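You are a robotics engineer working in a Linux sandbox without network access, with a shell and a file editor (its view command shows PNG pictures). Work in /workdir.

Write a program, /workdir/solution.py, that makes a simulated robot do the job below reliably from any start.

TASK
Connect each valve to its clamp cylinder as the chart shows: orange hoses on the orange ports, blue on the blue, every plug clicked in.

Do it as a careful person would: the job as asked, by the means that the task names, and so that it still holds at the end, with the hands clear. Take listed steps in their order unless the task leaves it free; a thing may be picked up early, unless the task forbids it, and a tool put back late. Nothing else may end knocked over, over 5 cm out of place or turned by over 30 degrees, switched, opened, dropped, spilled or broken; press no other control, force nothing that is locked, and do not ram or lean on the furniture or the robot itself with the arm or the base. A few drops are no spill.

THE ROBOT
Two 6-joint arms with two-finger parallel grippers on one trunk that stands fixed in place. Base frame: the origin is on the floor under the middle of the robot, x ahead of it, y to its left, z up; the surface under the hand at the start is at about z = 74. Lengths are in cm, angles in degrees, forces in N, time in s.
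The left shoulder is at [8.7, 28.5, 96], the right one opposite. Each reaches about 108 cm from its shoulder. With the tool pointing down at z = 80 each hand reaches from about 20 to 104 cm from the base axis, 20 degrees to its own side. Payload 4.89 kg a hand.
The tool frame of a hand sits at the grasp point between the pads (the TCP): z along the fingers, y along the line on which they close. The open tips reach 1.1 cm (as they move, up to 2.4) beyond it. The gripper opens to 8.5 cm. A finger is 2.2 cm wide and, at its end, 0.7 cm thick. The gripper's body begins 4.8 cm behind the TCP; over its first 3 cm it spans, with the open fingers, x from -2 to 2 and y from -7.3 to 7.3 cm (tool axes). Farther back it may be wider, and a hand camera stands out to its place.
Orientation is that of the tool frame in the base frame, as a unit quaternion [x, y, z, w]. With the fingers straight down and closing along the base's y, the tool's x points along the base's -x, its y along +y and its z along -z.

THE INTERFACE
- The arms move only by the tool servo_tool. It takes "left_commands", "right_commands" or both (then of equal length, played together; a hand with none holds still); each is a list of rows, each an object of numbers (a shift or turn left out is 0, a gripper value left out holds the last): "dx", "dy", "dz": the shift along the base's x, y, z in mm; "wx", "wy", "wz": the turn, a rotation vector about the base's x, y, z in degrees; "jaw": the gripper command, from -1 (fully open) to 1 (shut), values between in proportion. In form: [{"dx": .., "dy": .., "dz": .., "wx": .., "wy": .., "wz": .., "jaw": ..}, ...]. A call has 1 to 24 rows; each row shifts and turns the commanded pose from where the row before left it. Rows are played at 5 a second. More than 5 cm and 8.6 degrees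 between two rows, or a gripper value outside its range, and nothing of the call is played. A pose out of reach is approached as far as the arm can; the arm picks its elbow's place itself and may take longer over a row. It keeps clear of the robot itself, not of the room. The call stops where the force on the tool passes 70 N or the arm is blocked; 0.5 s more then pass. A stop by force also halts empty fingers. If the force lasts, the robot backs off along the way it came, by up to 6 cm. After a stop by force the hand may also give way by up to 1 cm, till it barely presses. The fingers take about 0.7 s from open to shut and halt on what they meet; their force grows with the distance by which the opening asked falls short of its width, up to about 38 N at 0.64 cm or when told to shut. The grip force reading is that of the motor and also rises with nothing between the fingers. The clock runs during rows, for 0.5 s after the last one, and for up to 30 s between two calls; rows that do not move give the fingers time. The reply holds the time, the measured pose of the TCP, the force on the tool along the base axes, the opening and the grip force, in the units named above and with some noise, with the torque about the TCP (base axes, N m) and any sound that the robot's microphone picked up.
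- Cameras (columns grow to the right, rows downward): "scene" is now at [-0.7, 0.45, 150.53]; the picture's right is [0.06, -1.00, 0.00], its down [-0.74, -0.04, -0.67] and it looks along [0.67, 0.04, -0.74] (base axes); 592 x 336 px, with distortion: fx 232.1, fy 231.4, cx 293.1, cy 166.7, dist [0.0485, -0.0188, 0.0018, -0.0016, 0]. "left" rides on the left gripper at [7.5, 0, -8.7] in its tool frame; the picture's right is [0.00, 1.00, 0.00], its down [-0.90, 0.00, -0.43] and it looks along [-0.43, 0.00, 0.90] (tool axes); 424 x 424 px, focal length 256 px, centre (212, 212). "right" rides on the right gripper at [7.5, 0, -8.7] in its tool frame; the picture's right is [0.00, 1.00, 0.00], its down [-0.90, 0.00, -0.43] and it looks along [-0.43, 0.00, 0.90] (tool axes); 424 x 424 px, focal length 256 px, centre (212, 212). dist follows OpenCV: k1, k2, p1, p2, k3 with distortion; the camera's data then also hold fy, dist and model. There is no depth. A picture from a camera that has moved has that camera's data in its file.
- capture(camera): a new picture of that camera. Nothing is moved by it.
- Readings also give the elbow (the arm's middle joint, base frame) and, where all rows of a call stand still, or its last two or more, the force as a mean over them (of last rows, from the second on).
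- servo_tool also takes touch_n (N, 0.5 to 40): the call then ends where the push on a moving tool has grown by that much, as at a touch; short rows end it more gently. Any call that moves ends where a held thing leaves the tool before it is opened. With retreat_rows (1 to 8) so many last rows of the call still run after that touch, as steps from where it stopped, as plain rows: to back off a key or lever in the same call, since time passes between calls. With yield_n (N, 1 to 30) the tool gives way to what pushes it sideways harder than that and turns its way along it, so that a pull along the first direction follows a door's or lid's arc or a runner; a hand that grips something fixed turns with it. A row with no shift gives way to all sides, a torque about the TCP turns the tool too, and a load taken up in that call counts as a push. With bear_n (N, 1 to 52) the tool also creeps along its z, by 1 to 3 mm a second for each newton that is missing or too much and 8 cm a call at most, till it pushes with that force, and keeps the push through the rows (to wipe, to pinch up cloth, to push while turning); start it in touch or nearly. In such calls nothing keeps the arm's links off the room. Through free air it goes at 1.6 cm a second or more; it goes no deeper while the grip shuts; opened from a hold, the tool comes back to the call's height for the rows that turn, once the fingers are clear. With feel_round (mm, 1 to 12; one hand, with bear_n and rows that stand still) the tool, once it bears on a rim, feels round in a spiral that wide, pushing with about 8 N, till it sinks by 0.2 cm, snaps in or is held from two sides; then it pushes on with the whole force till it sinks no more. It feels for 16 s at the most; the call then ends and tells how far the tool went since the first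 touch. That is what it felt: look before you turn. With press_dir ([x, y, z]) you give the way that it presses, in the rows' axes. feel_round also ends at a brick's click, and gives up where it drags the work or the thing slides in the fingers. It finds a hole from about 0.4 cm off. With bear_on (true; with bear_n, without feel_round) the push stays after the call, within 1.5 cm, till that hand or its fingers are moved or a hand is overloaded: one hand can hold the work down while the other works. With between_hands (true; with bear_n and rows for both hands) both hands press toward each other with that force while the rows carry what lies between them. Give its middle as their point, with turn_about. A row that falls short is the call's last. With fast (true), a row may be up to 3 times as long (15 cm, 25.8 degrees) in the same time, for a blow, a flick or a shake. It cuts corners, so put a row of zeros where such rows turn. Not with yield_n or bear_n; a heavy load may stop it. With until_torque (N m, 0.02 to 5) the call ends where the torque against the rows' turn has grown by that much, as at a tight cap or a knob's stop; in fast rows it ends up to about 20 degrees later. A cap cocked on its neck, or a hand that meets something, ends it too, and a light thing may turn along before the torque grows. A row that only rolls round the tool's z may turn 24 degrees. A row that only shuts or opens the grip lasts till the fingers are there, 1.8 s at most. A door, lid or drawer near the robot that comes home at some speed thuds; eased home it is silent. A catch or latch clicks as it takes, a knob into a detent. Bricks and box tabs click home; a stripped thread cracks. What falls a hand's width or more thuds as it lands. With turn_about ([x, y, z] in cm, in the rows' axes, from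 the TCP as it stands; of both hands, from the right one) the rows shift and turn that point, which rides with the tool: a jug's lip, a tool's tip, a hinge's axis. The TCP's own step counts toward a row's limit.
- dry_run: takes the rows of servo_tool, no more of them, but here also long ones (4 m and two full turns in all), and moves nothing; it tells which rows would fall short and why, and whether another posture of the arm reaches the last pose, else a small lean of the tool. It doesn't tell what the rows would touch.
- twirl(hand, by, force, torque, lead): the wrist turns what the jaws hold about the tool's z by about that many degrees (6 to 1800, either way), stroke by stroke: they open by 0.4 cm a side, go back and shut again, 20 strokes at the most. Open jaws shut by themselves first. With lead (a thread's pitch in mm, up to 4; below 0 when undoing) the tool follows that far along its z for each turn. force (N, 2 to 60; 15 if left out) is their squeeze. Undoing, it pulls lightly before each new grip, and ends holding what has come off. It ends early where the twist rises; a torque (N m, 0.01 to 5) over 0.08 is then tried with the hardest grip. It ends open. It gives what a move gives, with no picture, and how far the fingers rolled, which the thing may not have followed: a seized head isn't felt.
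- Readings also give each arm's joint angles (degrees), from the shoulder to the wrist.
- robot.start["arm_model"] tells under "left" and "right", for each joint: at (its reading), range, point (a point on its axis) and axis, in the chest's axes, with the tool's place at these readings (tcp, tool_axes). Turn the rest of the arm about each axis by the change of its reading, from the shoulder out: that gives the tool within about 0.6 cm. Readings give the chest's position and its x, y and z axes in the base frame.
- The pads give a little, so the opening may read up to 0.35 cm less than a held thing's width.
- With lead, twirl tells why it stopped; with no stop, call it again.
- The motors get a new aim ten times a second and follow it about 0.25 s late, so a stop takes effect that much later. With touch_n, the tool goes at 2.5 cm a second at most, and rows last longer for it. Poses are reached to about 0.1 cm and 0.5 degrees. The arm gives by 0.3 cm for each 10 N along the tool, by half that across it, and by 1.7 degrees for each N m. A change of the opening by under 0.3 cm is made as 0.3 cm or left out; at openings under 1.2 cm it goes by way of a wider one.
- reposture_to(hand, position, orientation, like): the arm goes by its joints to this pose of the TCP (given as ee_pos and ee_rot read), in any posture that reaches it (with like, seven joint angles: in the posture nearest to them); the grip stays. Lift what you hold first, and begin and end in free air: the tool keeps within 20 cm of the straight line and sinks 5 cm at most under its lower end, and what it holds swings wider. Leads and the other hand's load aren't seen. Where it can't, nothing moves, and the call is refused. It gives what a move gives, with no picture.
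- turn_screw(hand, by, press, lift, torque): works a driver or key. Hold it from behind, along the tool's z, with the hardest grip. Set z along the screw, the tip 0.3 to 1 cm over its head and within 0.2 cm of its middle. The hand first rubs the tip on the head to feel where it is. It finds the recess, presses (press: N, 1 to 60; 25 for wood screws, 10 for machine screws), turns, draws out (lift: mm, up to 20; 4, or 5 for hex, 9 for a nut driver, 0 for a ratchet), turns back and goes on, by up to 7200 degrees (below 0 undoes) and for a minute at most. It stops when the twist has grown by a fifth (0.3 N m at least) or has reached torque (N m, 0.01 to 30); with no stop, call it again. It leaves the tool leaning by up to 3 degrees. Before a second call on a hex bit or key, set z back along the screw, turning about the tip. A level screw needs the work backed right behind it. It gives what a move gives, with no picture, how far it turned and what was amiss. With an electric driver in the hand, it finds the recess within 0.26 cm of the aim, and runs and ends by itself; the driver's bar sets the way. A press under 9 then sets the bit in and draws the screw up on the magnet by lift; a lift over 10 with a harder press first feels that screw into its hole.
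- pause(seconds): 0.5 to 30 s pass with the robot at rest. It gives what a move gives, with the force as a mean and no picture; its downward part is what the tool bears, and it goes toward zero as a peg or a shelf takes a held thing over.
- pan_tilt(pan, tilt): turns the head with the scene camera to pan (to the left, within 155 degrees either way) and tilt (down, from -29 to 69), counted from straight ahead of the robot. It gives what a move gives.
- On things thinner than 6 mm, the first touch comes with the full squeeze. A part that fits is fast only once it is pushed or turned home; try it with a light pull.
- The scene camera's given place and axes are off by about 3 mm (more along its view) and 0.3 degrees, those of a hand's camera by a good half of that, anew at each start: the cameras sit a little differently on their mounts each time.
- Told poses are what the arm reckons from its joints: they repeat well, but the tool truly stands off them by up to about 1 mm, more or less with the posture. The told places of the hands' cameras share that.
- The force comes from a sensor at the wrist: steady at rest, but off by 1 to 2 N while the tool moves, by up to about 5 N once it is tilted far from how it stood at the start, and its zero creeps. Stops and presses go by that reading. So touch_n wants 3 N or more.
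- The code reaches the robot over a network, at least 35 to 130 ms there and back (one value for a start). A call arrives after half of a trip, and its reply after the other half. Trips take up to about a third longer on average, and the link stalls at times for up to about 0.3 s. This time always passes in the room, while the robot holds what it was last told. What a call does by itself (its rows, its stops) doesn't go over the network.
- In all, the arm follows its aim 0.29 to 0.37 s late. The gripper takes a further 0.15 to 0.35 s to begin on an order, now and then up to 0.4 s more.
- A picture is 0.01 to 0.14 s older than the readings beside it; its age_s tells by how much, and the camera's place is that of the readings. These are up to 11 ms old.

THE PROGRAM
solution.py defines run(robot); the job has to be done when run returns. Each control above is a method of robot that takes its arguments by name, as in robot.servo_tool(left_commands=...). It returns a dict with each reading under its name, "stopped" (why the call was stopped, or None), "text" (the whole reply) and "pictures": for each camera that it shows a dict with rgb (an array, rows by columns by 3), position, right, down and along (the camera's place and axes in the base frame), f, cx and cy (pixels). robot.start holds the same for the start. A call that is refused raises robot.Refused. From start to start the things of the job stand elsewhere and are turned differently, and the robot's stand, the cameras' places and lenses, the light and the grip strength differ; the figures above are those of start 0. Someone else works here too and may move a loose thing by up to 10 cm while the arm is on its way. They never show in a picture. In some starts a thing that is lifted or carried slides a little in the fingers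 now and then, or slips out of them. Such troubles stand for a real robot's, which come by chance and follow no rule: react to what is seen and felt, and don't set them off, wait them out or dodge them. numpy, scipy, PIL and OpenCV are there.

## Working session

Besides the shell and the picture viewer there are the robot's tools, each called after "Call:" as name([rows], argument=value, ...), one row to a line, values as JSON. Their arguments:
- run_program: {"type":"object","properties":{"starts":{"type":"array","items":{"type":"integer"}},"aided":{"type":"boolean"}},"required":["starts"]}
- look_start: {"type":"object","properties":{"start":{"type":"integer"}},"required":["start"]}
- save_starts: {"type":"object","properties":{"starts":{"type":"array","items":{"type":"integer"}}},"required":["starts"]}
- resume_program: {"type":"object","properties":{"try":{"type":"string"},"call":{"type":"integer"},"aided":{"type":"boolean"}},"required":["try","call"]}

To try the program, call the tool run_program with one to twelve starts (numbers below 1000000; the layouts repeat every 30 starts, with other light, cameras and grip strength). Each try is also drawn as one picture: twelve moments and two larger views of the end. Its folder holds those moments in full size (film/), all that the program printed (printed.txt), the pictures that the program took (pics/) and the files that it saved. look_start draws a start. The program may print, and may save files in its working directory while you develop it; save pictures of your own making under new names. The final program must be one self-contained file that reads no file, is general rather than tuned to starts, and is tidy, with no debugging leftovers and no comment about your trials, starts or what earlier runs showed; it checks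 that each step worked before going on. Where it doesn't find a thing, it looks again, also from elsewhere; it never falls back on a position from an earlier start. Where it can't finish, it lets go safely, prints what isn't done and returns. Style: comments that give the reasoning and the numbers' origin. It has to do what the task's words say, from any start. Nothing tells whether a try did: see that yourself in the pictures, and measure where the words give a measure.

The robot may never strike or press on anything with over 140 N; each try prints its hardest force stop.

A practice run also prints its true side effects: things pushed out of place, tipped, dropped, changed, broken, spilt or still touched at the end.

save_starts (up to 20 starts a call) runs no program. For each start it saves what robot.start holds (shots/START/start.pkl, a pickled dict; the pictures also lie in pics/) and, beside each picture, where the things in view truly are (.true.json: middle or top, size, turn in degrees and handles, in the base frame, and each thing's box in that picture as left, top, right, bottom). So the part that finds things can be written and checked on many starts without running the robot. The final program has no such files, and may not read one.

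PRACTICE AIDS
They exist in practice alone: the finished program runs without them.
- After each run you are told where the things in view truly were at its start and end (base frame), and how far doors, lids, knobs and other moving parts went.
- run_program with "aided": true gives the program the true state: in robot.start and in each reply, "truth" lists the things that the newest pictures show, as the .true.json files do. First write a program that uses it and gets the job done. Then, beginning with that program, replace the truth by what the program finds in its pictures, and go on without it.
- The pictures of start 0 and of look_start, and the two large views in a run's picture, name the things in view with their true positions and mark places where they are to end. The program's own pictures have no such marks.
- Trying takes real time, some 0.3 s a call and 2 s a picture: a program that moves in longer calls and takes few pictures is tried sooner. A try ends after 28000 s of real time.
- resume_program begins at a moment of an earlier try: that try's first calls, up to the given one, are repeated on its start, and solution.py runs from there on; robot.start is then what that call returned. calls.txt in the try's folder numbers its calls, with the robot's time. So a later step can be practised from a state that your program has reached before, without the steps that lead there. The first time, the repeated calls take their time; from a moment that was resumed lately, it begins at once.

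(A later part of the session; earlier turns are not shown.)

```bash
cd /workdir; cat src/f_plan.py; sed -n 1,260p src/g_job.py
```

```text
# ---------------------------------------------------------------- room to move, and the order of the hoses
ARCH_TOP = TABLE + 25            # no hose between two ports stands higher
MARGIN = 1.0                     # kept round the spheres that stand for the arm
# The ways in which a hand may lean over a port, as azimuths from the rig's x.
LEANS = {"left": np.arange(45, 196, 15), "right": np.arange(165, 316, 15)}
# Spheres round the fingers, the gap between them, and the nose of the plug that they hold (tool frame).
FINGERS = np.array([(0, 1.0, 1.3, 1.1), (0, -1.0, 1.3, 1.1), (0, 1.6, -1.5, 1.5), (0, -1.6, -1.5, 1.5),
                    (0, 0, -4, 2.2), (1.4, 0, 3.3, 0.7)])
RUNS = (0, 4, 8)                 # how far from the port it may come down, to pass under an arch
SPAN = 26                        # the widest that the plugs are drawn apart; the hose is 35 long

End = namedtuple("End", "port lean run")     # where a hand puts its end of a hose, and how


def upright(grip, tip, lean):
    """The tool pose that holds a plug tip down at that point."""
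    return pose_for(grip, standing(tip), toward(lean))


def arch(a, b):
    """Points on a hose between two ports: half an ellipse, 35 cm long, from the plugs' tops."""
    t = np.linspace(0, np.pi, 36)[:, None]
    height = np.sqrt(max(2 * (35 / np.pi) ** 2 - dot(a - b, a - b) / 4, 0))
    return (a + b) / 2 + np.cos(t) * (a - b) / 2 + (PLUG_TOP + height * np.sin(t)) * UP


class Room:
    """What stands on the bench, and whether the arms keep clear of it and of each other."""

    def __init__(self, rig):
        self.rig = rig
        self.yaw = azimuth_of(rig.R[:, 0])
        self.chart = (-30, 30)   # its extent along the rig's y; until it is read, all that it may be
        self.seated = set()      # ports whose plug has clicked in

    def port(self, index):
        return self.rig.place(PORTS[index])

    def at(self, x, y, z):
        """The point at x and y of the rig's frame and at the base's height z."""
        return self.rig.place((x, y, z - self.rig.p[2]))

    def way_in(self, end):
        """A plug's tip on its way: over the arches, where it turns in, over the port, and home."""
        port = self.port(end.port)
        entry = port + end.run * toward(self.yaw + end.lean) + (2.5 + 0.5 * end.run) * UP
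        return [np.r_[entry[:2], ARCH_TOP], entry, port + 2.5 * UP, port - SEAT_DEPTH * UP]

    def clearance(self, centres, arches):
        """How far spheres stay from bench, rig and chart, and if asked from the hoses on the rig."""
        local = self.rig.local(centres)
        lean = Rotation.from_euler("y", CHART_LEAN, degrees=True).as_matrix()
        gaps = [centres[..., 2] - TABLE, box_distance(local, RIG_LOW, RIG_HIGH),
                box_distance((local - (CHART_BEHIND, 0, -PORT_HEIGHT)) @ lean,
                             (0, self.chart[0], 0), (10, self.chart[1], CHART_HEIGHT))]
        if arches and self.seated:
            gaps.append(self.from_arches(centres, list(self.seated)))
        return (np.min(gaps, 0) - RADII).min()

    def from_arches(self, points, ports):
        ends = PORTS[ports]
        return box_distance(self.rig.local(points), ends.min(0), np.r_[ends.max(0)[:2], ARCH_TOP - self.rig.p[2]])

    def clear_of_arches(self, pose, margin=MARGIN):
        """Whether a gripper keeps that far from the space over all the ports."""
        parts = np.r_[FINGERS, GRIPPER]
        return (self.from_arches(pose.place(parts[:, :3]), list(range(16))) - parts[:, 3]).min() > margin

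    def can_go(self, routes, margin=MARGIN):
        """Whether {hand: poses} can be gone through; two routes are gone in step."""
        spheres = []
        for hand, poses in routes.items():
            slack, centres = hand.sweep(*poses)
            if slack < 0 or self.clearance(centres, True) < margin:
                return False
            spheres.append(centres)
        return len(spheres) < 2 or gap_between(*spheres) > margin


def gap_between(first, second):
    """The least gap between two arms' spheres, moment by moment."""
    distances = np.linalg.norm(first[..., :, None, :] - second[..., None, :, :], axis=-1)
    return (distances - RADII[:, None] - RADII).min((-3, -2, -1))


class Order:
    """Which hose goes on next, by which hand at which end, and coming from where.

    A gripper that comes down on a hose already there may bend it for good or trap it over the port,
    so the order is the one that keeps the grippers clearest of them, within the arms' easy reach.
    With 256 sets of finished hoses, the least cost still to come is simply worked out for every set.
    """

    def __init__(self, room, hands, links):
        self.hands = hands
        # A hose is named by its valve's port.
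        self.ports = [(k, 8 + 2 * links[k // 2] + k % 2) for k in range(8)]
        arches = np.array([arch(*map(room.port, ports)) for ports in self.ports])
        self.ends, self.strain, self.overlap, spheres, entries = {}, {}, {}, {}, {}
        for key in product(hands, range(16)):
            hand, port = key
            self.ends[key] = [End(port, lean, run) for lean, run in product(LEANS[hand.name], RUNS)]
            self.strain[key], self.overlap[key], spheres[key] = map(np.array, zip(*(
                self.rate(room, hand, end, arches) for end in self.ends[key])))
            entries[key] = np.array([room.way_in(end)[0] for end in self.ends[key]])
        self.crowding = {}
        for ports in self.ports + [ports[::-1] for ports in self.ports]:
            first, second = zip(hands, ports)
            gaps = np.array([gap_between(a[::2], spheres[second][:, ::2]) for a in spheres[first]])
            span = np.linalg.norm(entries[first][:, None] - entries[second], axis=-1)
            self.crowding[ports] = np.where((gaps < MARGIN) | (span > SPAN), np.inf, np.maximum(5 - gaps, 0) ** 2 / 4)
        self.to_come = {frozenset(range(8)): 0.0}
        for count in range(7, -1, -1):
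            for done in map(frozenset, combinations(range(8), count)):
                self.to_come[done] = self.choices(done)[0][0]

    def rate(self, room, hand, end, arches):
        """The cost of a way onto a port in itself, and for each hose that may be there by then."""
        poses = [upright(HANGING_GRIP, tip, room.yaw + end.lean) for tip in room.way_in(end)]
        poses.append(poses[-1].backed(24))
        slack, centres = hand.sweep(*poses, samples=5)
        if slack < 0 or room.clearance(centres, False) < MARGIN:
            return np.inf, np.zeros(8), centres
        # A gripper that leans under its own hose hooks it on the way out.
        far_end = sum(next(ports for ports in self.ports if end.port in ports)) - end.port
        under = max(75 - angle_between(PORTS[far_end] - PORTS[end.port], toward(end.lean)), 0)
        strain = ((max(25 - slack, 0) / 12) ** 2 + (under / 12) ** 2
                  + ((wrap(end.lean - 180) * hand.side + 45) / 90) ** 2 + end.run / 20)
        places = np.concatenate([np.linspace(a.p, b.p, 5) for a, b in zip(poses, poses[1:])])
        spheres = np.concatenate([places[:, None] + FINGERS[:, :3] @ poses[0].R.T, centres], 1)
        gaps = np.linalg.norm(arches[:, :, None, None] - spheres, axis=-1) - np.r_[FINGERS[:, 3], RADII]
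        # An arch's top may stand 2.5 cm off its plane and gives way easily; near its plugs it does neither.
        # The farther from the seat it is met, the farther it is pushed.
        height = (arches[..., 2] - arches[:, :1, 2])[..., None] / 12
        met = np.clip((0.7 + 1.8 * height - gaps.min(-1)) / (1.2 + 2.8 * height), 0, 1) ** 2
        far = np.linalg.norm(places - poses[-2].p, axis=1)
        return strain, (met * (1 + far / 8) * (1 + 4 * np.exp(-3 * height))).max(2).sum(1) / 2, centres

    def costs(self, hand, port, done, failed=()):
        """Of each way onto a port. Ways like the (hand, End) that have `failed` cost more."""
        costs = self.strain[hand, port] + self.overlap[hand, port][:, list(done)].sum(1)
        for its_hand, its in failed:
            if (its_hand, its.port) == (hand, port):
                costs += [3 * max(1 - abs(end.lean - its.lean) / 40, 0) * (1 + (end.run == its.run))
                          for end in self.ends[hand, port]]
        return costs

    def choices(self, done, failed=()):
        """(cost, hose, {hand: End}) for each hose still to do and both ways round, the best first."""
        choices = []
        for hose in set(range(8)) - done:
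            for ports in (self.ports[hose], self.ports[hose][::-1]):
                keys = list(zip(self.hands, ports))
                first, second = (self.costs(*key, done, failed) for key in keys)
                cost = first[:, None] + second + self.crowding[ports]
                picks = np.unravel_index(cost.argmin(), cost.shape)
                choices.append((cost.min() + self.to_come[done | {hose}], hose,
                                {key[0]: self.ends[key][k] for key, k in zip(keys, picks)}))
        return sorted(choices, key=lambda choice: choice[0])


# ---------------------------------------------------------------- the job
CARRY = TABLE + 18               # a plug's tip at this height lets the other hang clear of the rig
AIRING = TABLE + 33              # and at this height even if the hose hangs straight down
FRONT = -33                      # along the rig's x: room for both hands between the robot and the rig
CLICK = ("snap", "click")        # what the microphone may call a plug's latching
PATIENCE = 18                    # troubles in a row, with no hose put on, before the job is given up

# Where to try for a port's hole: (toward the gripper, across). The hole takes a tip from 0.2 cm off.
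# The pads fix a plug across their plane but not within it, so the search runs mostly that way.
PROBES = ((0, 0), (-0.25, 0), (0.25, 0), (0, 0.22), (0, -0.22), (-0.5, 0), (0.5, 0))

# A way to hand the free plug over: the holder's lean, the free plug's bearing from the held one,
# the taker's lean, and a cost for awkward postures and for the twist that this will leave in the hose.
Layout = namedtuple("Layout", "holder_lean bearing taker_lean cost")
Pick = namedtuple("Pick", "cost item hand grasp way_out")


def lean_of(pose):
    return azimuth_of(-pose.R[:, 2])


class Job(Driver):
    def __init__(self, robot):
        super().__init__(robot)
        self.room = None
        self.order = None
        self.loose = []              # the plugs last seen on the bench
        self.colour = None           # of the hose in hand
        self.ends = {}               # where each hand is to put its end of that
        self.at_ports = False        # whether the hands are on their way there, or there
        self.inspected = False       # whether the rig has been looked over since it was last touched
        self.flat_grip_holds = True  # whether the shallow grip from the bench is still trusted for plugging in
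        # What has been tried for the present hose; each try makes a like one less likely.
        self.tried_grasps, self.tried_layouts, self.failed_ends = [], [], []

    def holders(self):
        return [hand for hand in self.hands if hand.grip is not None]

    def done(self):
        """The hoses that are on."""
        return frozenset(hose for hose, ports in enumerate(self.order.ports) if self.room.seated.issuperset(ports))

    def destinations(self):
        return [choice for choice in self.order.choices(self.done(), self.failed_ends) if choice[0] < np.inf]

    # ------------------------------------------------------------ places for the hands
    def over(self, hand, x, y, height):
        """The hand with its camera looking straight down on that place of the rig's frame."""
        return camera_pose(self.room.at(x, y, TABLE + height), -90 * hand.side, -CAMERA_TILT)

    def home(self, hand):
        """Where a hand waits: over the hoses of its own side, all of them in its view."""
        return self.over(hand, -17, 41 * hand.side, 39)

    def front(self, hand, grip, z=CARRY):
        """Off the rig's near corner, from where a held plug is brought to the hand-over."""
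        return upright(grip, self.room.at(FRONT, 26 * hand.side, z), 90 * hand.side)

    def go_home(self, hands):
        low = {hand: self.pose(hand).at_height(ARCH_TOP) for hand in hands if self.pose(hand).p[2] < ARCH_TOP - 3}
        if low:
            self.move_toward(low)
        self.move({hand: self.home(hand) for hand in hands}, jaw=OPEN)

    def let_go(self, hands, gap):
        """Opens the fingers and draws back along them, through the space that the gripper has
        taken up, till it is clear of the hoses on the rig."""
        for hand in hands:
            hand.grip = None
        self.open_to(hands, gap)
        self.move_toward({hand: self.pose(hand).backed(4) for hand in hands}, step=1.5)
        goals = {}
        for hand in hands:
            for distance in range(4, 30, 2):
                goals[hand] = self.pose(hand).backed(distance)
                if self.room.clear_of_arches(goals[hand]):
                    break
        self.move_toward(goals, step=2.0)

    # ------------------------------------------------------------ rig and chart
    def find_rig(self):
        rig = spot_rig(View(self.robot.start["pictures"]["scene"]))
        for pan, tilt in ((0, 45), (20, 50), (-20, 50), (0, 60)):
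            if rig is None:
                self.move({hand: camera_pose((55, 55 * hand.side, 115), -90 * hand.side, -CAMERA_TILT)
                           for hand in self.hands})
                self.note(self.robot.pan_tilt(pan=pan, tilt=tilt))
                rig = spot_rig(self.picture("scene"))
        if rig is None:
            raise Trouble("the rig was not found")
        self.room = Room(rig)
        self.go_home(self.hands)
        found = [self.measure_rig(hand) for hand in (self.right, self.left)]
        self.room = Room(rig_pose(*np.mean([rig.p for rig in found], 0),
                                  np.mean([azimuth_of(rig.R[:, 0]) for rig in found])))

    def measure_rig(self, hand):
        """The rig's pose as a hand's camera sees it, and that camera's true place. An error along
        its view shows, from straight above, as one of the ports' height."""
        for x, y, height in ((-12, 7, 31), (-16, 12, 34), (-8, 12, 28)):
            self.move({hand: self.over(hand, x, y * hand.side, height)})
            view = self.picture(hand.name)
            skew = finger_skew(view)
            view.position -= skew * view.axes[0]
            rough = spot_rig(view)
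            if rough is not None:
                rig, seen = fit_rig(view, rough, 0.5, 1.0, (5, 3, 2))
                if np.sum(seen > 0.6) >= 8:
                    hand.lens_shift = np.array([-skew, 0, rig.p[2] - TABLE - PORT_HEIGHT])
                    if hand is self.right:
                        self.go_home([hand])
                    return rig.at_height(TABLE + PORT_HEIGHT)
        raise Trouble("the rig's ports could not be made out")

    def find_links(self):
        for spot in ((-20, 0, 24), (-26, 7, 26), (-26, -7, 26), (-16, 0, 22)):
            # The camera looks level, so that the chart lies in the half of the picture that has no fingers.
            self.move({self.left: camera_pose(self.room.rig.place(spot), self.room.yaw + 180, 62)})
            chart = read_chart(self.look(self.left), self.room.rig)
            if chart is not None:
                links, middle = chart
                print("The chart shows", ", ".join(f"V{v + 1} to C{c + 1}" for v, c in enumerate(links)))
                self.room.chart = (middle - CHART_HALF, middle + CHART_HALF)
                self.order = Order(self.room, self.hands, links)
                return self.go_home([self.left])
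        raise Trouble("the chart could not be read")

    # ------------------------------------------------------------ taking a plug
    def can_reach(self, hand, *poses):
        other = self.other(hand)
        return (self.room.can_go({hand: poses}, margin=0)
                and gap_between(hand.sweep(*poses)[1], other.sweep(self.pose(other))[1]) > 0
                and self.would_reach(hand, *poses))

    def measure(self, hand, plug, within, ready, opening):
        """A plug's pose from two pictures with no turn between them. The first is taken from aside
        and from so far back that the fingers hide nothing, the second from the pose ready(plug).
        Where the plug doesn't stand out from what is behind it, a step aside helps."""
        away = np.sign(dot(ready(plug).R[:, 1], ready(plug).p - self.pose(self.other(hand)).p))
        views = []
        for steps in (((-3, 7, -7), (-3, -7, -7), (-3, 4, -7), (-3, -4, -7)),
                      ((0, 0, 0), (0, -2.5, -1), (-2.5, 0, -1), (0, 2.5, -1))):
            poses = [Pose(ready(plug).place(np.multiply(step, (1, away, 1))), ready(plug).R) for step in steps]
            for pose in islice((pose for pose in poses if self.can_reach(hand, pose)), 2 + 2 * len(views)):
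                self.move({hand: pose}, jaw=opening)
                view = self.look(hand)
                found = plug_near(view, self.colour, plug, 2.5 if views else within)
                if found and views:
                    found = fit_plug(views + [view], self.colour, found, 0.7, 15, (8, 4, 2, 2))
                if found:
                    break
            else:
                raise NotSeen("the plug is not where it should be")
            views, plug = views + [view], found
        return plug

    def take(self, hand, guess, within, aim, side, way_in, opening):
        """Measures a plug and grips it as near as can be to `aim`, with the gripper toward `side`.
        The hand comes in along `way_in` (tool frame)."""
        def ready(plug):
            pose = pose_for(aim, plug, side)
            return Pose(pose.place(way_in), pose.R)

        plug = self.measure(hand, guess, within, ready, opening)
        pose = pose_for(aim, plug, side)
        # The pads' lowest corner keeps 0.1 over the bench, whose height is known better than the plug's.
        corners = pose.place([(x * PAD_HALF, y * opening / 2, PAD_END) for x, y in product((1, -1), repeat=2)])
        pose = pose.shifted(max(0, TABLE + 0.1 - corners[:, 2].min()) * UP)
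        if not self.can_reach(hand, ready(plug), pose):
            raise NotSeen("the plug is out of reach where it is")
        self.move({hand: Pose(pose.place(0.6 * np.array(way_in)), pose.R)})
        self.close_in(hand, pose, opening)
        grip = plug.seen_from(self.pose(hand))
        self.shut(hand)
        # The pads bring the plug into their middle plane and leave it as it was within that plane.
        hand.grip, hand.hang = Plug(grip.centre * (1, 0, 1), unit(grip.axis * (1, 0, 1))), USUAL_HANG

    def close_in(self, hand, pose, opening):
        """The last stretch. A finger that lands on a neighbouring plug sweeps that aside and tries again."""
        for sweep in (5.0, 6.5):
            try:
                return self.move({hand: pose}, step=0.4, touch_n=5)
            except Blocked:
                self.move({hand: self.pose(hand).shifted(0.2 * UP)})
                self.open_to([hand], sweep)
                self.open_to([hand], opening)
        return self.move({hand: pose}, step=0.4, touch_n=10)

    def shut(self, hand):
        self.open_to([hand], 0)
        if not self.holds(hand):
            raise Trouble("the fingers shut on no plug")

    # ------------------------------------------------------------ from the bench
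    def ways_out(self, hand, grasp, plug):
        """Routes that lift a lying plug, turn it tip down well away from the rig, and bring it to the front."""
        x, y, _ = self.room.rig.local(plug.tip)
        pose = pose_for(grasp.grip, plug, grasp.side)
        flank = self.room.at(np.clip(x, -20, -12), hand.side * max(hand.side * y, 32), CARRY)
        # A steep grip may have to turn the plug right round, so it first lifts the whole hose.
        lifted = pose.shifted(10 * UP - 3 * plug.axis if grasp.sure else 22 * UP - max(plug.tip[0] - 80, 0) * toward(0))
        return [[lifted, upright(grasp.grip, flank, lean), self.front(hand, grasp.grip)]
                for lean in (180, 90 * hand.side)]

    def tried(self, place, style):
        """What a grasp costs for being like those that have been tried."""
        return sum(np.exp(-np.linalg.norm(place - its_place) / 3) * (5 + 4 * (style == its_style))
                   for its_place, its_style in self.tried_grasps)

    def choose(self):
        """The best Pick among the loose plugs, costed from the best that the order allows; or None."""
        destinations, later = self.destinations(), {}
        for (cost, hose, ends), hand, side in product(destinations, self.hands, (1, -1)):
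            cost += min(layout.cost for layout in self.layouts(hand, 90 * side, ends)) - destinations[0][0]
            later[hose % 2, hand, side] = min(later.get((hose % 2, hand, side), np.inf), cost)
        options = []
        for item in self.loose:
            # A hose that lies across another is best taken first, and one under another last.
            # One that lies on the rig has to go before others are put on over it.
            lie = -2 * item.crosses if item.whole else 1 + 4 * item.crosses
            behind = self.room.rig.local(item.plug.behind(12))
            lie -= 30 * (box_distance(behind, RIG_LOW, RIG_HIGH) == 0)
            for grasp, hand in product(grasps(item), self.hands):
                if (item.colour, hand, item.side) in later:
                    cost = later[item.colour, hand, item.side] + lie + grasp.cost
                    options.append(Pick(cost + self.tried(item.plug.centre, grasp.style), item, hand, grasp, None))
        for option in sorted(options, key=lambda option: option.cost):
            hand, grasp, plug = option.hand, option.grasp, option.item.plug
            pose, other = pose_for(grasp.grip, plug, grasp.side), self.other(hand)
            for way_out in self.ways_out(hand, grasp, plug):
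                route = [self.home(hand), pose.shifted(4 * UP).backed(7), pose] + way_out
                if self.room.can_go({hand: route, other: [self.home(other)]}) and self.would_reach(hand, *route[1:]):
                    return option._replace(way_out=way_out)
        return None

    def search(self):
        """Chooses from what the waiting hands see; if that is nothing good, also from what they see
        elsewhere. Gives the choice, if any, and the views."""
        views = [self.look(hand) for hand in self.hands]
        self.loose = [item for view in views for item in survey_bench(view, self.room.rig)]
        choice = self.choose()
        for (x, y), hand in product(((-38, 18), (0, 41), (-36, 45), (-17, 56), (-17, 28)), self.hands):
            pose = self.over(hand, x, y * hand.side, 39)
            if (choice is None or choice.cost > 9) and self.room.can_go({hand: [self.home(hand), pose]}):
                self.move({hand: pose})
                views.append(self.look(hand))
                self.loose += [new for new in survey_bench(views[-1], self.room.rig)
                               if all(np.linalg.norm(new.plug.centre - old.plug.centre) > 1 for old in self.loose)]
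                self.go_home([hand])
                choice = self.choose()
        return choice, views

    def pinches(self, views, near, within):
        """Routes on which a hand can take a hose by its tube and lay it out on the freest place at its side.
        The fingers come straight down if they can; leaning along the tube, they reach farther."""
        tubes = [tube for view in views for tube in spot_tubes(view) if np.linalg.norm(tube[0] - near) < within]
        tubes.sort(key=lambda tube: np.linalg.norm(tube[0] - near) + self.tried(tube[0], "tube"))
        for slant, (point, direction), way in product((90, 60), tubes, (-1, 1)):
            hand = self.left if self.room.rig.local(point)[1] > 0 else self.right
            # The pads end 0.12 over the bench. What hangs from them is taken round the rig's corner.
```

```bash
cd /workdir; sed -n 261,668p src/g_job.py
```

```text
            pose = pose_for(grip_for(slant, HOSE_RADIUS - 0.12, -0.25), Plug(point, way * direction), UP)
            place = self.free_places(hand)[0]
            route = [pose.shifted(10 * UP), pose, pose.shifted(14 * UP)] + [
                Pose(self.room.at(x, y * hand.side, z), pose.R)
                for x, y, z in ((FRONT, 26, AIRING), (place, 26, AIRING - 8), (place, 42, TABLE + 4))]
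            if self.can_reach(hand, *route):
                yield hand, point, route

    def draw_out(self, views, near, within):
        """Where no plug can be got at, a hose is laid out afresh. It is pinched as close to `near` as
        can be. Tells whether that was done."""
        for hand, point, (ready, pose, *onward) in self.pinches(views, near, within):
            self.tried_grasps.append((point, "tube"))
            # A piece that stands off the bench is misplaced by a view from aside, but not by one along it.
            self.move({hand: ready}, jaw=OPEN)
            offsets = [seen - point for seen, _ in spot_tubes(self.look(hand))]
            if not offsets or np.linalg.norm(offsets, axis=1).min() > 3:
                raise NotSeen("the hose is not where it should be")
            pose = pose.shifted(min(offsets, key=np.linalg.norm))
            self.move({hand: pose.shifted(3 * UP)}, jaw=2.0)
            self.close_in(hand, pose, 2.0)
            self.open_to([hand], 0)
            if abs(self.reading(hand, "finger_gap") - 2 * HOSE_RADIUS) > 0.4:
                raise Trouble("the fingers shut on no hose")
            for pose in onward:
                self.move({hand: pose}, step=3.0)
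            self.let_go([hand], 4.0)
            self.go_home([hand])
            return True
        return False

    def pick(self):
        choice, views = self.search()
        if choice is None:
            if self.draw_out(views, self.room.at(FRONT, 0, TABLE), 70):
                return
            raise Trouble("no loose hose is in reach")
        _, item, hand, grasp, way_out = choice
        # From this cost on, a finger has no play beside the plug. Two plugs that have hooked on each other
        # only fall apart when the hose is lifted by the upper of its crossed legs, so the legs take turns.
        turn = (-1) ** sum(style == "tube" for _, style in self.tried_grasps)
        leg = item.plug.behind(8) + 4 * turn * np.cross(item.plug.axis, UP)
        if grasp.cost > 7 and self.draw_out(views, leg, 10):
            return
        self.colour, self.tried_layouts = item.colour, []
        self.tried_grasps.append((item.plug.centre, grasp.style))
        self.loose = [other for other in self.loose
                      if other.colour != item.colour or np.linalg.norm(other.plug.centre - item.plug.centre) > 6]
        way_in = 4 * grasp.side @ pose_for(grasp.grip, item.plug, grasp.side).R
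        self.take(hand, item.plug, 2.0, grasp.grip, grasp.side, way_in, grasp.opening)
        hand.turn, hand.sure = 90 * item.side, grasp.sure and self.flat_grip_holds
        for pose in way_out:
            self.move({hand: pose})

    def free_places(self, hand):
        """Places along the rig's x to lay a hose down at that hand's side, the freest first."""
        def crowding(x):
            place = self.room.at(x, 32 * hand.side, TABLE)
            return sum(np.exp(-np.linalg.norm(item.plug.behind(7) - place) / 5) for item in self.loose)

        return sorted(range(-36, 0, 4), key=crowding)

    def set_down(self, hand):
        """Lays the hose down, drawn out so that it lies open. It will be picked up by its other
        plug, which may suit better."""
        for x, heading in product(self.free_places(hand), (-90, 90)):
            plug = Plug(self.room.at(x, 25 * hand.side, TABLE + 1.6), toward(heading * hand.side))
            pose = pose_for(hand.grip, plug, UP)
            route = [self.front(hand, hand.grip, AIRING), pose.shifted(26 * UP - 14 * plug.axis), pose]
            if self.room.can_go({hand: route}) and self.would_reach(hand, *route):
                for pose in route:
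                    self.move({hand: pose}, step=3.0)
                self.tried_grasps.append((plug.centre, None))
                self.let_go([hand], 4.0)
                return self.go_home([hand])
        raise Trouble("there is no place to lay the hose down")

    # ------------------------------------------------------------ from hand to hand
    def layouts(self, holder, turn, ends):
        last_bearing = azimuth_of(PORTS[ends[self.left].port] - PORTS[ends[self.right].port])
        last_bearing = 90 + wrap(last_bearing - 90)
        for across, taker_turn in product(range(180, -1, -45), (0, 90, -90, 45, -45)):
            # `across` leads from the right hand's plug to the left hand's.
            bearing = across if holder is self.right else across + 180
            leans = {holder: (bearing + turn) % 360, self.other(holder): (bearing + taker_turn) % 360}
            if 180 <= leans[self.right] <= 315 and 45 <= leans[self.left] <= 180:
                twist = sum(ends[hand].lean - leans[hand] for hand in self.hands) - 2 * (last_bearing - across)
                awkward = sum((wrap(leans[hand] - 112 * hand.side) / 90) ** 2 for hand in self.hands)
                yield Layout(leans[holder], bearing, leans[self.other(holder)], (twist / 150) ** 2 + awkward)

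    def spread(self, poses, grips):
        """The plugs of those poses upright over the arches' height, drawn 15 cm apart so that the hands can turn."""
        left, right = (grips[hand].carried_by(poses[hand]).tip * (1, 1, 0) for hand in self.hands)
        return {hand: upright(grips[hand], (left + right) / 2 + 7.5 * hand.side * unit(left - right) + ARCH_TOP * UP,
                              lean_of(poses[hand])) for hand in self.hands}

    def ways_in(self, ends, grips):
        """The hands' poses over the arches, where they turn in, and over the ports."""
        return [{hand: upright(grip, self.room.way_in(ends[hand])[stage], self.room.yaw + ends[hand].lean)
                 for hand, grip in grips.items()} for stage in range(3)]

    def plan_hand_over(self, holder):
        """Settles where the hose is to go. Gives a layout, the moves that lead to it, and the free
        plug's place; or None if the arms have no room for any."""
        taker, hang = self.other(holder), holder.hang
        now = {hand: self.pose(hand) for hand in self.hands}
        grips, fresh = {hand: hand.grip for hand in self.hands}, dict.fromkeys(self.hands, HANGING_GRIP)
        tried = [layout.taker_lean for layout in self.tried_layouts]
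        options = [(cost + layout.cost + 2 * tried.count(layout.taker_lean), ends, layout)
                   for cost, hose, ends in self.destinations() if hose % 2 == self.colour
                   for layout in self.layouts(holder, holder.turn, ends)]
        for _, ends, layout in sorted(options, key=lambda option: option[0]):
            for rise, x, y in product((0, 5), (FRONT, FRONT + 4, FRONT - 4), (0, 6, -6)):
                # However the hose hangs, its free plug is taken at the usual height.
                height = CARRY + rise + USUAL_HANG.centre[2] - hang.centre[2]
                tip = self.room.at(x, y, height) - hang.centre[0] / 2 * toward(layout.bearing)
                free = hang.carried_by(Pose(standing(tip).centre, yawed(layout.bearing)))
                side = toward(layout.taker_lean)
                held, taking = upright(holder.grip, tip, layout.holder_lean), pose_for(HANGING_GRIP, free, side)
                if taker.grip is None:
                    moves, leaving = [{holder: held, taker: now[taker]}], now[taker]
                else:
                    there = {holder: held, taker: pose_for(taker.grip, free, side)}
                    moves, leaving = [self.spread(there, grips), there], there[taker].backed(8)
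                taken = {holder: upright(HANGING_GRIP, tip, layout.holder_lean), taker: taking}
                onward = [taken, self.spread(taken, fresh), self.ways_in(ends, fresh)[0]]
                if (self.room.can_go({holder: [held], taker: [leaving, taking.backed(12), taking]})
                        and all(self.room.can_go({hand: [poses[hand] for poses in route] for hand in self.hands})
                                for route in ([now] + moves, onward))):
                    self.ends = ends
                    return layout, moves, free
        return None

    def find_hang(self, holder):
        """A hose that has kinked or twisted hangs its own way: it is held high and looked at from three sides."""
        taker, views, tip = self.other(holder), [], self.room.at(FRONT, 6 * holder.side, AIRING)
        self.move({holder: upright(holder.grip, tip, 90 * holder.side)}, step=3.0)
        held = self.held(holder)
        for azimuth in 90 * taker.side + np.array([0, -20, 20]):
            # From level with the held plug, all that hangs lower is in the free half of the picture.
            pose = camera_pose(held.centre + 34 * toward(azimuth), azimuth, 58)
            if self.can_reach(taker, self.pose(taker), pose):
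                self.move({taker: pose})
                views.append(self.look(taker))
        self.go_home([taker])
        for plug in plugs_in_space(views, self.colour, held.centre - 10 * UP):
            offset = plug.centre - held.centre
            # One that has stuck beside the holder's fingers can't be taken.
            if np.linalg.norm(offset) > 6 and np.linalg.norm(offset[:2]) < 16 and plug.centre[2] > TABLE + 3:
                bearing = azimuth_of(offset)
                holder.turn = lean_of(self.pose(holder)) - bearing
                holder.hang = plug.seen_from(Pose(held.centre, yawed(bearing)))
                return True
        return False

    def hand_over(self, holder):
        """The other hand takes the plug that hangs free. If it holds that plug badly, it first lets go of it."""
        taker = self.other(holder)
        plan = len(self.tried_layouts) < 4 and (holder.hang or self.find_hang(holder)) and self.plan_hand_over(holder)
        if not plan:
            return self.free_hands()
        layout, moves, free = plan
        self.tried_layouts.append(layout)
        for goals in moves:
            self.move(goals)
        if taker.grip is not None:
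            self.let_go([taker], 4.0)
        try:
            self.take(taker, free, 6.0, HANGING_GRIP, toward(layout.taker_lean), (0, 0, -5), 4.0)
        except NotSeen:
            holder.hang = None
            raise
        taker.turn, taker.sure = layout.taker_lean - layout.bearing - 180, True
        self.tried_layouts = []

    # ------------------------------------------------------------ onto the ports
    def press(self, hand, rows, **options):
        """Plays rows that press down. Unless they are stopped, the arm stays sprung, by 0.33 mm for
        each newton. That is eased to 6 N, which is more than the sensor's error, so that it never pulls."""
        if not self.play({hand: rows}, **options):
            self.play({hand: [{"dz": 0.33 * (float(self.reading(hand, "wrist_force")[2]) - 6)}]})

    def find_hole(self, hand, port, lean):
        """Feels for the hole with a push that can't shift the plug in the pads, which hold from 30 N up.
        The tip stops level with the port's top on the rim, and at least 0.6 lower at the seal."""
        for along, across in PROBES:
            aim = port + along * toward(lean) + across * toward(lean + 90)
            self.move({hand: upright(hand.grip, aim + 0.5 * UP, lean)}, step=1.0)
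            self.press(hand, [{"dz": -1.7}] * 20, touch_n=19)
            if self.held(hand).tip[2] < port[2] - 0.3:
                return True
            self.lift_out(hand, port)
        return False

    def push_home(self, hand):
        """Tells whether the plug has clicked. That takes about 22 N, and hoses that lean on the gripper
        up to 6 N more. A plug that jams, as it may if it stands a little askew, is rocked about its
        tip by 3 degrees each way under that push."""
        rocking = [{axis: turn} for axis in ("wx", "wy") for turn in (1.5, 1.5, -1.5, -1.5, -1.5, -1.5, 1.5, 1.5)]
        about_tip = (self.pose(hand).R @ hand.grip.tip).tolist()
        for rows, options in (([{"dz": -1.7}] * 24, {"touch_n": 30}),
                              (rocking, {"bear_n": 31, "press_dir": [0, 0, -1], "turn_about": about_tip})):
            if self.heard(*CLICK):
                return True
            self.press(hand, rows, **options)
        return self.heard(*CLICK)

    def lift_out(self, hand, port):
        """Straight up, till the tip is clear of the port. A latched or jammed plug springs the arm first."""
        for _ in range(3):
            if self.held(hand).tip[2] < port[2] + 0.5:
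                self.move_toward({hand: self.pose(hand).shifted((port[2] + 1 - self.held(hand).tip[2]) * UP)}, step=0.5)

    def find_port(self, hand, index):
        """The port as this hand's camera sees it from close by. The same camera has measured the
        plug, so that its errors, and the arm's, fall out."""
        rig, seen = fit_rig(self.look(hand), self.room.rig, 0.2, 0.05, (5, 3, 2))
        return (rig if seen[index] > 0.3 else self.room.rig).place(PORTS[index])

    def plug_in(self, hand, end, port):
        self.heard(*CLICK)           # forgets any earlier click
        if self.find_hole(hand, port, self.room.yaw + end.lean) and self.push_home(hand):
            self.room.seated.add(end.port)
            # The latch has 0.2 of play, so the plug is left pressed to the bottom of it.
            return self.press(hand, [{}] * 3, bear_n=18, press_dir=[0, 0, -1])
        # Either the plug has shifted in the fingers or a hose is in the way; the next try allows for both.
        hand.sure = self.flat_grip_holds = False
        self.failed_ends.append((hand, end))
        raise Trouble("the plug did not click in")

    def connect(self):
        grips = {hand: hand.grip for hand in self.hands}
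        high, entry, over = self.ways_in(self.ends, grips)
        self.at_ports, self.inspected = True, False
        try:
            self.move(self.spread({hand: self.pose(hand) for hand in self.hands}, grips))
            self.move(high)
            self.move(entry, step=2.5)
            if any(end.run for end in self.ends.values()):
                self.move(over, step=1.5)
        except Blocked:
            self.failed_ends += self.ends.items()
            raise
        ports = {hand: self.find_port(hand, end.port) for hand, end in self.ends.items()}
        # The shallower grip is the likelier to need changing, which is easier while no plug is in.
        for hand in sorted(self.hands, key=lambda hand: hand.grip.centre[0]):
            self.plug_in(hand, self.ends[hand], ports[hand])
        self.tried_grasps, self.failed_ends, self.at_ports = [], [], False
        self.let_go(self.hands, 2.7)
        self.go_home(self.hands)

    # ------------------------------------------------------------ checking and mending
    def inspect(self, popped):
        """Looks at the rig from all round. A hose that passes in front of a port may mislead one
        view, so it takes two to show that a port is open, or that a plug is in its place."""
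        opened, seated = np.zeros((2, 16))
        for hand, azimuths in ((self.left, (160, 130, 95, 180)), (self.right, (200, 230, 265, 185))):
            for azimuth in azimuths:
                pose = camera_pose(self.room.at(-8, 0, TABLE + 33) + 23 * toward(self.room.yaw + azimuth),
                                   self.room.yaw + azimuth, 26)
                if self.can_reach(hand, self.pose(hand), pose):
                    self.move({hand: pose})
                    view = self.look(hand)
                    # From this far the camera's errors come to 0.4 cm, so the rings are found anew in each view.
                    ports = fit_rig(view, self.room.rig, 0.3, 0.1, (5, 3, 2))[0].place(PORTS)
                    opened += [shows_open(view, port) for port in ports]
                    seated += [shows_seated(view, index % 2, port) for index, port in enumerate(ports)]
            self.go_home([hand])
        self.room.seated = {port for port in self.room.seated if opened[port] < 2}
        # A latch only lets go with a pop; without one, a plug that isn't seen in its place is merely hidden.
        doubtful = {port for port in self.room.seated if popped and seated[port] < 2}
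        self.room.seated -= doubtful
        self.inspected = not doubtful
        for port in doubtful:
            self.feel_for(port)

    def reach_for(self, port, rise):
        """Brings open fingers round a port's plug, `rise` over the usual grip, the way a gripper leaves."""
        ways = [(cost, hand, end) for hand in self.hands for end, cost
                in zip(self.order.ends[hand, port], self.order.costs(hand, port, self.done(), self.failed_ends))]
        _, hand, end = min(ways, key=lambda way: way[0])
        self.failed_ends.append((hand, end))
        pose = upright(HANGING_GRIP, self.room.way_in(end)[-1] + rise * UP, self.room.yaw + end.lean)
        self.move({hand: pose.backed(24)}, jaw=3.2)
        self.move({hand: pose.backed(5)}, step=2.0)
        self.move({hand: pose}, step=0.4, touch_n=12)
        return hand, end

    def feel_for(self, port):
        """A plug that is still in its port, latched or not, is pressed home."""
        hand, _ = self.reach_for(port, UNLATCHED)
        self.open_to([hand], 0)
        if self.reading(hand, "finger_gap") > 2 * SLEEVE_RADIUS - 0.3:
            self.press(hand, [{"dz": -1.7}] * 24, touch_n=30)
            self.room.seated.add(port)
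        self.let_go([hand], 2.7)
        self.go_home([hand])

    def unplug(self, port):
        """Takes a hose that has lost one port by the plug that is still in, to put it on afresh."""
        hand, end = self.reach_for(port, 0)
        self.shut(hand)
        hand.grip, hand.hang, hand.sure = HANGING_GRIP, None, True
        self.colour, self.ends, self.tried_layouts, self.at_ports = port % 2, {hand: end}, [], True
        self.recover()

    def recover(self):
        """Brings the hands to where a next step can begin: empty ones home, the others clear of the rig."""
        # A hose that has left one hand but is fast at that end can't be carried off by the other.
        tied = self.at_ports and any(hand.grip is None and end.port in self.room.seated
                                     for hand, end in self.ends.items())
        empty = [hand for hand in self.hands
                 if (hand.grip is None or tied) and np.linalg.norm(self.pose(hand).p - self.home(hand).p) > 2]
        if empty:
            self.let_go(empty, 3.2)
            self.go_home(empty)
        if self.at_ports and self.holders():
            self.leave_ports(self.holders())
        self.at_ports = False

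    def leave_ports(self, holders):
        """Pulls out what has been plugged in and goes back the way it came."""
        for hand in holders:
            self.lift_out(hand, self.room.port(self.ends[hand].port))
            self.room.seated.discard(self.ends[hand].port)
        for goals in self.ways_in(self.ends, {hand: hand.grip for hand in holders})[::-1]:
            if any(goal.p[2] > self.pose(hand).p[2] for hand, goal in goals.items()):
                self.move_toward(goals, step=2.0)
        if len(holders) == 1:
            # The free plug hangs lower and has to clear the arches too.
            self.move_toward({holders[0]: self.pose(holders[0]).shifted(14 * UP)}, step=2.0)
            self.move({holders[0]: self.front(holders[0], holders[0].grip, ARCH_TOP + 14)}, step=3.0)
        elif all(hand.sure for hand in holders):
            self.left.sure = False       # handing over anew also plans the way anew

    def free_hands(self):
        """Lays down the hose in hand."""
        holders = self.holders()
        if len(holders) == 2:
            for z in (ARCH_TOP, TABLE + 1.5):
                self.move({hand: upright(hand.grip, self.room.at(FRONT, 9 * hand.side, z), 90 * hand.side)
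                           for hand in holders})
            self.let_go(holders, 4.0)
            self.go_home(holders)
        elif holders:
            self.set_down(holders[0])

    # ------------------------------------------------------------ step by step
    def step(self):
        holders, done = self.holders(), self.done()
        unsure = [hand for hand in holders if not hand.sure]
        half_on = self.room.seated.difference(*(self.order.ports[hose] for hose in done))
        if len(holders) == 1:
            self.hand_over(holders[0])
        elif unsure:
            self.hand_over(self.other(unsure[0]))
        elif holders:
            self.connect()
        elif self.heard("pop"):
            self.inspect(popped=True)
        elif len(done) == 8:
            self.inspect(popped=False)
        elif half_on:
            self.unplug(min(half_on))
        else:
            self.pick()

    def work(self):
        """Each step is chosen from what the hands hold and what is on the rig, so after any trouble the
        job goes on from there. Steps that end well but lead nowhere are counted too."""
        most, troubles, steps, orderly = 0, 0, 0, True
        while troubles < PATIENCE and steps < 4 * PATIENCE:
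            if orderly and self.inspected and len(self.done()) == 8:
                break
            try:
                if orderly:
                    self.step()
                else:
                    self.recover()
                orderly = True
            except Trouble as trouble:
                print(f"Trouble: {trouble}")
                troubles, orderly = troubles + 1, False
            steps += 1
            if len(self.done()) > most:
                most, troubles, steps = len(self.done()), 0, 0


def run(robot):
    job = Job(robot)
    try:
        job.find_rig()
        job.find_links()
    except Trouble as trouble:
        print(f"No hose is connected: {trouble}")
        return
    job.work()
    try:
        job.recover()
        job.free_hands()
    except Trouble as trouble:
        print(f"Trouble: {trouble}")
        for hand in job.hands:
            hand.grip = None
        job.open_to(job.hands, 4.0)
    missing = [f"{COLOUR_NAMES[valve % 2]} V{valve // 2 + 1} to C{cylinder // 2 - 3}"
               for valve, cylinder in job.order.ports if valve not in job.done()]
    print("Not connected: " + ", ".join(missing) if missing else "All eight hoses are on, every plug clicked in.")
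```

```bash
cd /workdir; ./lf 037_start68 740 900 260; cat runs/037_start68/printed.txt; ls runs/037_start68
```

```text
 740.7 grip right Plug[-0.14 -0. 1.67][0.64 0. 0.77] gap 1.63 43N off [ 1.11 -1.66 0.78] axis [ 0.66 -0.16 -0.74]
 740.7 connect 
 751.3 hover left F [1.9 1.4 0. ] 
 751.3 hover right F [ 0. -0.4 -0.1] 
 751.3 plug_in left (14,165,0) port off [-0.02 -0.07 -0.12]
 756.6 left t19} | r16 touch | F [2.5 1.8 1.2] tip [ -8.97 -12.04 -0.87]
 759.7 left t30} | r12 touch | snap F [3.1 2. 0.8] tip [ -8.99 -12.02 -1.37]
 760.9 left {'bear_n': 18, 'press_dir': [0, 0, -1]} | None | F [ 4.4 5.1 15.5] tip [ -8.99 -12.01 -1.37]
 761.8 SEAT left slant36 [-0.12 -0.09 -1.26]
 761.8 plug_in right (4,285,0) port off [0.04 0.02 0.05]
 766.8 right t19} | r16 touch | F [-0.1 -0.6 2.3] tip [ 0.07 -1.99 -1.03]
 769.7 right t30} | r12 touch | snap F [-0.2 -0.4 2.9] tip [ 0.05 -1.98 -1.44]
 771.0 right {'bear_n': 18, 'press_dir': [0, 0, -1]} | None | F [-5. -2.8 18.9] tip [ 0.05 -1.98 -1.45]
 771.8 SEAT right slant40 [ 0.08 -0.03 -1.49]
 771.8 let_go 
 775.1 BLOCKED {'left': [0.1, -0.1, 0.0], 'right': [0.2, -0.3, 0.9]} time_s: 775.1 left_ee_pos: [67.03, -20.9, 85.12] left_ee_rot: [0.124, 0.941, -0.042, 0.311] left_wrist_force: [1.8, 0.9, -0.4] left_torque: [-0.1, 0.2, -0.12] left_finger_gap: 2.69 left_grip_
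 778.9 left {} | r6: the force on the tool passed its limit at 88 N (the readings are from after the stop); the commanded pose is now the measured one | pop F [ 3.3 2.2 -1.3] tcp [ 65.59 -20.5 87.58]
 778.9 right {} | r6: the force on the tool passed its limit at 88 N (the readings are from after the stop); the commanded pose is now the measured one | pop F [ 0.6 -0.4 -1.8] tcp [ 80.75 -17.09 85.36]
 778.9 BLOCKED {'left': [-5.3, 1.4, 7.2], 'right': [2.3, -7.1, 9.9]} time_s: 778.9 left_ee_pos: [65.59, -20.5, 87.58] left_ee_rot: [0.123, 0.942, -0.041, 0.31] left_wrist_force: [3.3, 2.2, -1.3] left_torque: [-0.27, 0.23, -0.19] left_finger_gap: 2.69 left_grip
 783.7 right {} | None | pop F [ 0.1 -0.1 -0.2] tcp [ 83.04 -24.22 95.26]
 794.1 left {} | None | thud F [0.3 1. 0.9] tcp [ 62.96 34.04 101.95]
 794.1 right {} | None | thud F [ 0.2 0.2 -0.4] tcp [ 62.81 -54.02 101.97]
 794.1 inspect True
 830.7 INSPECT unseen {4, 14} [0 0 0 0 7 8 7 6 0 0 8 7 0 0 7 5] [7 7 7 8 0 0 0 0 8 8 0 0 5 8 0 0]
 830.7 pick 
 830.7 search 
 830.7 -> (Pick(1.1,Loose(Plug[ 53.53 -74.16 74.8 ][-0.76 0.65 0.01],0,side1,w0,x0),right,Grasp(0.0,slant36,[-0.57 0. 1.89],3.2)),[2])
 839.9 right t5} | None | F [ 0.6 -0.8 0.8] tcp [ 54.56 -75.15 76.43]
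 841.2 grip right Plug[-0.57 -0. 1.99][ 0.59 -0. 0.81] gap 1.63 43N off [-0. -0.03 0.1 ] axis [-0.73 0.68 0.08]
 851.1 hand_over 
 851.1 -> ((270,180,90,0.12),[1],Plug[43.12 -9.97 86. ][ 0.16 -0. -0.99])
 864.3 TROUBLE in take : the plug is not where it should be
 864.3 recover 
 864.3 let_go 
 877.9 hand_over 
The chart shows V1 to C3, V2 to C1, V3 to C4, V4 to C2
Trouble: the plug is not where it should be
Trouble: the plug is not where it should be
Trouble: the plug is not where it should be
Trouble: the plug is not where it should be
Trouble: the plug is not where it should be
Trouble: the plug did not click in
All eight hoses are on, every plug clicked in.
done 8 sounds ['thud']
calls.txt
film
film.png
log.txt
pics
printed.txt
solution.py
```

```bash
cd /workdir; awk '$1>=771 && $1<=795' runs/037_start68/log.txt | cut -c1-1500; grep -n -E "77[0-9]\.|78[0-9]\." runs/037_start68/calls.txt | cut -c1-300; cat src/y_debug.py
```

```text
 771.0    play right {'bear_n': 18, 'press_dir': [0, 0, -1]} | None |  F [-5.  -2.8 18.9] tip [ 0.05 -1.98 -1.45]
 771.8   SEAT right slant40 [ 0.08 -0.03 -1.49]
 771.8 let_go 
 775.1   BLOCKED {'left': [0.1, -0.1, 0.0], 'right': [0.2, -0.3, 0.9]} time_s: 775.1 left_ee_pos: [67.03, -20.9, 85.12] left_ee_rot: [0.124, 0.941, -0.042, 0.311] left_wrist_force: [1.8, 0.9, -0.4] left_torque: [-0.1, 0.2, -0.12] left_finger_gap: 2.69 left_grip_force: 0.0 left_joint angles: [41.2, 53.1, 0.0, 72.0, 158.8, 105.1, 21.6] left_elbow: [31.11, 19.1, 121.5] right_ee_pos: [80.71, -15.27, 84
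 778.9    play left {} | stopped in row 6 (right hand): the force on the tool passed its limit at 88 N (the readings are from after the stop); the commanded pose is now the measured one | pop F [ 3.3  2.2 -1.3] tcp [ 65.59 -20.5   87.58]
 778.9    play right {} | stopped in row 6 (right hand): the force on the tool passed its limit at 88 N (the readings are from after the stop); the commanded pose is now the measured one | pop F [ 0.6 -0.4 -1.8] tcp [ 80.75 -17.09  85.36]
 778.9   BLOCKED {'left': [-5.3, 1.4, 7.2], 'right': [2.3, -7.1, 9.9]} time_s: 778.9 left_ee_pos: [65.59, -20.5, 87.58] left_ee_rot: [0.123, 0.942, -0.041, 0.31] left_wrist_force: [3.3, 2.2, -1.3] left_torque: [-0.27, 0.23, -0.19] left_finger_gap: 2.69 left_grip_force: 0.1 left_joint angles: [41.8, 49.5, 0.0, 74.6, 157.6, 105.6, 22.2] left_elbow: [29.6, 19.9, 123.6] right_ee_pos: [80.75, -17.09, 85
 783.7    play right {} | None | pop F [ 0.1 -0.1 -0.2] tcp [ 83.04 -24.22  95.26]
 794.1    play left {} | None | thud F [0.3 1.  0.9] tcp [ 62.96  34.04 101.95]
 794.1    play right {} | None | thud F [ 0.2  0.2 -0.4] tcp [ 62.81 -54.02 101.97]
 794.1 inspect True
406:406 771.0 s servo_tool
407:407 771.8 s servo_tool
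408:408 773.5 s servo_tool
409:409 775.1 s servo_tool
410:410 776.2 s servo_tool
411:411 777.2 s servo_tool
412:412 778.9 s servo_tool
413:413 780.9 s servo_tool
414:414 783.7 s servo_tool
415:415 784.8 s servo_tool
416:416 789.4 s servo_tool


# ======== debugging layer
import json as _json, traceback as _tb, time as _time
np.set_printoptions(precision=2, suppress=True, linewidth=200)
_LOG = []
_J = [None]
_TRUTH = [None]
def _log(*a):
    j = _J[0]
    _LOG.append("%6.1f " % (j.now.get("time_s", 0) if j else 0) + " ".join(map(str, a)))
    open("log.txt", "a").write(_LOG[-1] + "\n")
def _fmt(x):
    if isinstance(x, Hand): return x.name
    if isinstance(x, View): return "view"
    if isinstance(x, dict): return "{" + ",".join(_fmt(k) + ":" + _fmt(v) for k, v in x.items()) + "}"
    if isinstance(x, Loose): return "Loose(%s,%d,side%d,w%d,x%d)" % (_fmt(x.plug), x.colour, x.side, x.whole, x.crosses)
    if isinstance(x, Grasp): return "Grasp(%.1f,slant%d,%s,%.1f)" % (x.cost, round(np.degrees(np.arcsin(x.grip.axis[0]))), x.grip.centre, x.opening)
    if isinstance(x, Pick): return "Pick(%.1f,%s)" % (x.cost, ",".join(map(_fmt, x[1:4])))
    if isinstance(x, list) and x and isinstance(x[0], (Pose, dict, View)): return "[%d]" % len(x)
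    if isinstance(x, Pose): return "P" + str(x.p)
    if isinstance(x, Plug): return "Plug%s%s" % (x.centre, x.axis)
    if isinstance(x, (tuple, list)): return "(" + ",".join(map(_fmt, x)) + ")"
    if isinstance(x, (float, np.floating)): return "%.2f" % x
    return str(x)
def _trace(name, args=True, res=False):
    if not hasattr(Job, name): return
    f = getattr(Job, name)
    def g(self, *a, **k):
        _J[0] = self
        _log(name, _fmt(a) if args else "")
        try:
            r = f(self, *a, **k)
        except Trouble as e:
            if not getattr(e, "_told", 0): _log("  TROUBLE in", name, ":", e); e._told = 1
            raise
        if res: _log("  ->", _fmt(r))
        return r
    setattr(Job, name, g)
for _n in ("pick", "hand_over", "connect", "let_go", "recover", "set_down", "take", "unplug", "free_hands"): _trace(_n, False)
_pi0 = Job.plug_in
def _pi(self, hand, end, port):
    _log("plug_in", hand.name, _fmt(end), "port off", self.room.rig.local(port) - PORTS[end.port])
    _pi0(self, hand, end, port)
    F = np.array([toward(end.lean), toward(end.lean + 90), UP]).T
    _log("  SEAT", hand.name, "slant%d" % round(np.degrees(np.arcsin(hand.grip.axis[0]))), (self.held(hand).tip - port) @ F)
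Job.plug_in = _pi
_trace("plug_in", False)
for _n in ("search", "plan_hand_over", "draw_out"): _trace(_n, False, True)
_fh0 = Job.find_hang
def _fh(self, holder):
    r = _fh0(self, holder); _log("find_hang", r, _fmt(holder.hang), "turn %.0f" % holder.turn, _true_free(self, holder)); return r
Job.find_hang = _fh
def _things():
    t = _TRUTH[0]
    return [] if not t else t["things"] if isinstance(t, dict) else t
def _true_free(self, holder):
    h = self.held(holder); c = h.centre + 0.7 * h.axis
    ps = sorted((np.array(t["centre"]) - c for t in _things() if COLOUR_NAMES[self.colour] + " hose plug" in t["name"]), key=np.linalg.norm)
    return "true plugs rel " + " ".join(str(p.round(1)) for p in ps[:2])
_pic0 = Driver.picture
def _pic(self, camera):
    r = self.robot.capture(camera=camera)
    _TRUTH[0] = r.get("truth")
    return View(r["pictures"][camera])
Driver.picture = _pic
def _true_err(self, hand):
    if not _TRUTH[0] or hand.grip is None: return ""
    h = self.held(hand); c = h.centre + 0.7 * h.axis
    ps = [np.array(t["centre"]) for t in (_TRUTH[0]["things"] if isinstance(_TRUTH[0], dict) else _TRUTH[0]) if "plug" in t["name"]]
    if not ps: return ""
    p = min(ps, key=lambda p: np.linalg.norm(p - c))
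    F = frame(h.axis, self.pose(hand).R[:, 0])
    return "true(out,y,along)=%s" % ((p - c) @ F)
_tk0 = Job.take
def _tk(self, hand, guess, *a):
    _tk0(self, hand, guess, *a)
    _log("  grip", hand.name, _fmt(hand.grip), "gap %.2f %.0fN" % (self.reading(hand, "finger_gap"), self.reading(hand, "grip_force")), "off", self.held(hand).centre - guess.centre, "axis", self.held(hand).axis)
Job.take = _tk
_fp0 = Job.find_port
def _fp(self, hand, i):
    r = _fp0(self, hand, i); _log("  hover", hand.name, "F", self.reading(hand, "wrist_force"), _true_err(self, hand)); return r
Job.find_port = _fp
_mv0 = Driver.move
def _mv(self, goals, *a, **k):
    try: return _mv0(self, goals, *a, **k)
    except Blocked as e:
        if "touch_n" not in k: _log("  BLOCKED", {h.name: (g.p - self.pose(h).p).round(1).tolist() for h, g in goals.items()}, " ".join(self.now.get("text", "").split())[:330])
        raise
Driver.move = _mv
_st0 = Job.step
class _Stop(Exception): pass
_LIMIT = 2400
def _st(self):
    if self.now.get("time_s", 0) > _LIMIT: raise _Stop("time")
    return _st0(self)
Job.step = _st
_in0 = Job.inspect
_SEEN = []
_so0, _sd0 = shows_open, shows_seated
def shows_open(*a): r = _so0(*a); _SEEN.append(r); return r
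def shows_seated(*a): r = _sd0(*a); _SEEN.append(r); return r
def _in(self, popped):
    before = set(self.room.seated); _log("inspect", popped); _SEEN.clear()
    try: _in0(self, popped)
    finally: _log("  INSPECT unseen", before - self.room.seated, *np.reshape(_SEEN, (-1, 2, 16)).sum(0))
for _n in ("feel_for",): _trace(_n, True)
Job.inspect = _in
_play0 = Driver.play
def _play(self, rows, **o):
    r = _play0(self, rows, **o)
    if r or o or self.now.get("heard"):
        for h in rows:
            _log("   play", h.name, o if len(str(o)) < 70 else list(o), "|", r and r.replace(": the force on the tool changed by as much as was asked; the commanded pose now lies on the row's line, as far along as the tool got", " touch"), "|", self.now.get("heard") or "", "F", self.reading(h, "wrist_force"),
                 "tip %s" % self.room.rig.local(self.held(h).tip) if h.grip is not None else "tcp %s" % self.pose(h).p)
    return r
Driver.play = _play
_run0 = run
def run(robot):
    try:
        _run0(robot)
    except Exception as e:
        _log(_tb.format_exc()); print("EXC", repr(e))
        for c in ("scene", "left", "right"): robot.capture(camera=c)
    print("done", len(_J[0].done()), "sounds", _J[0].sounds)
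```

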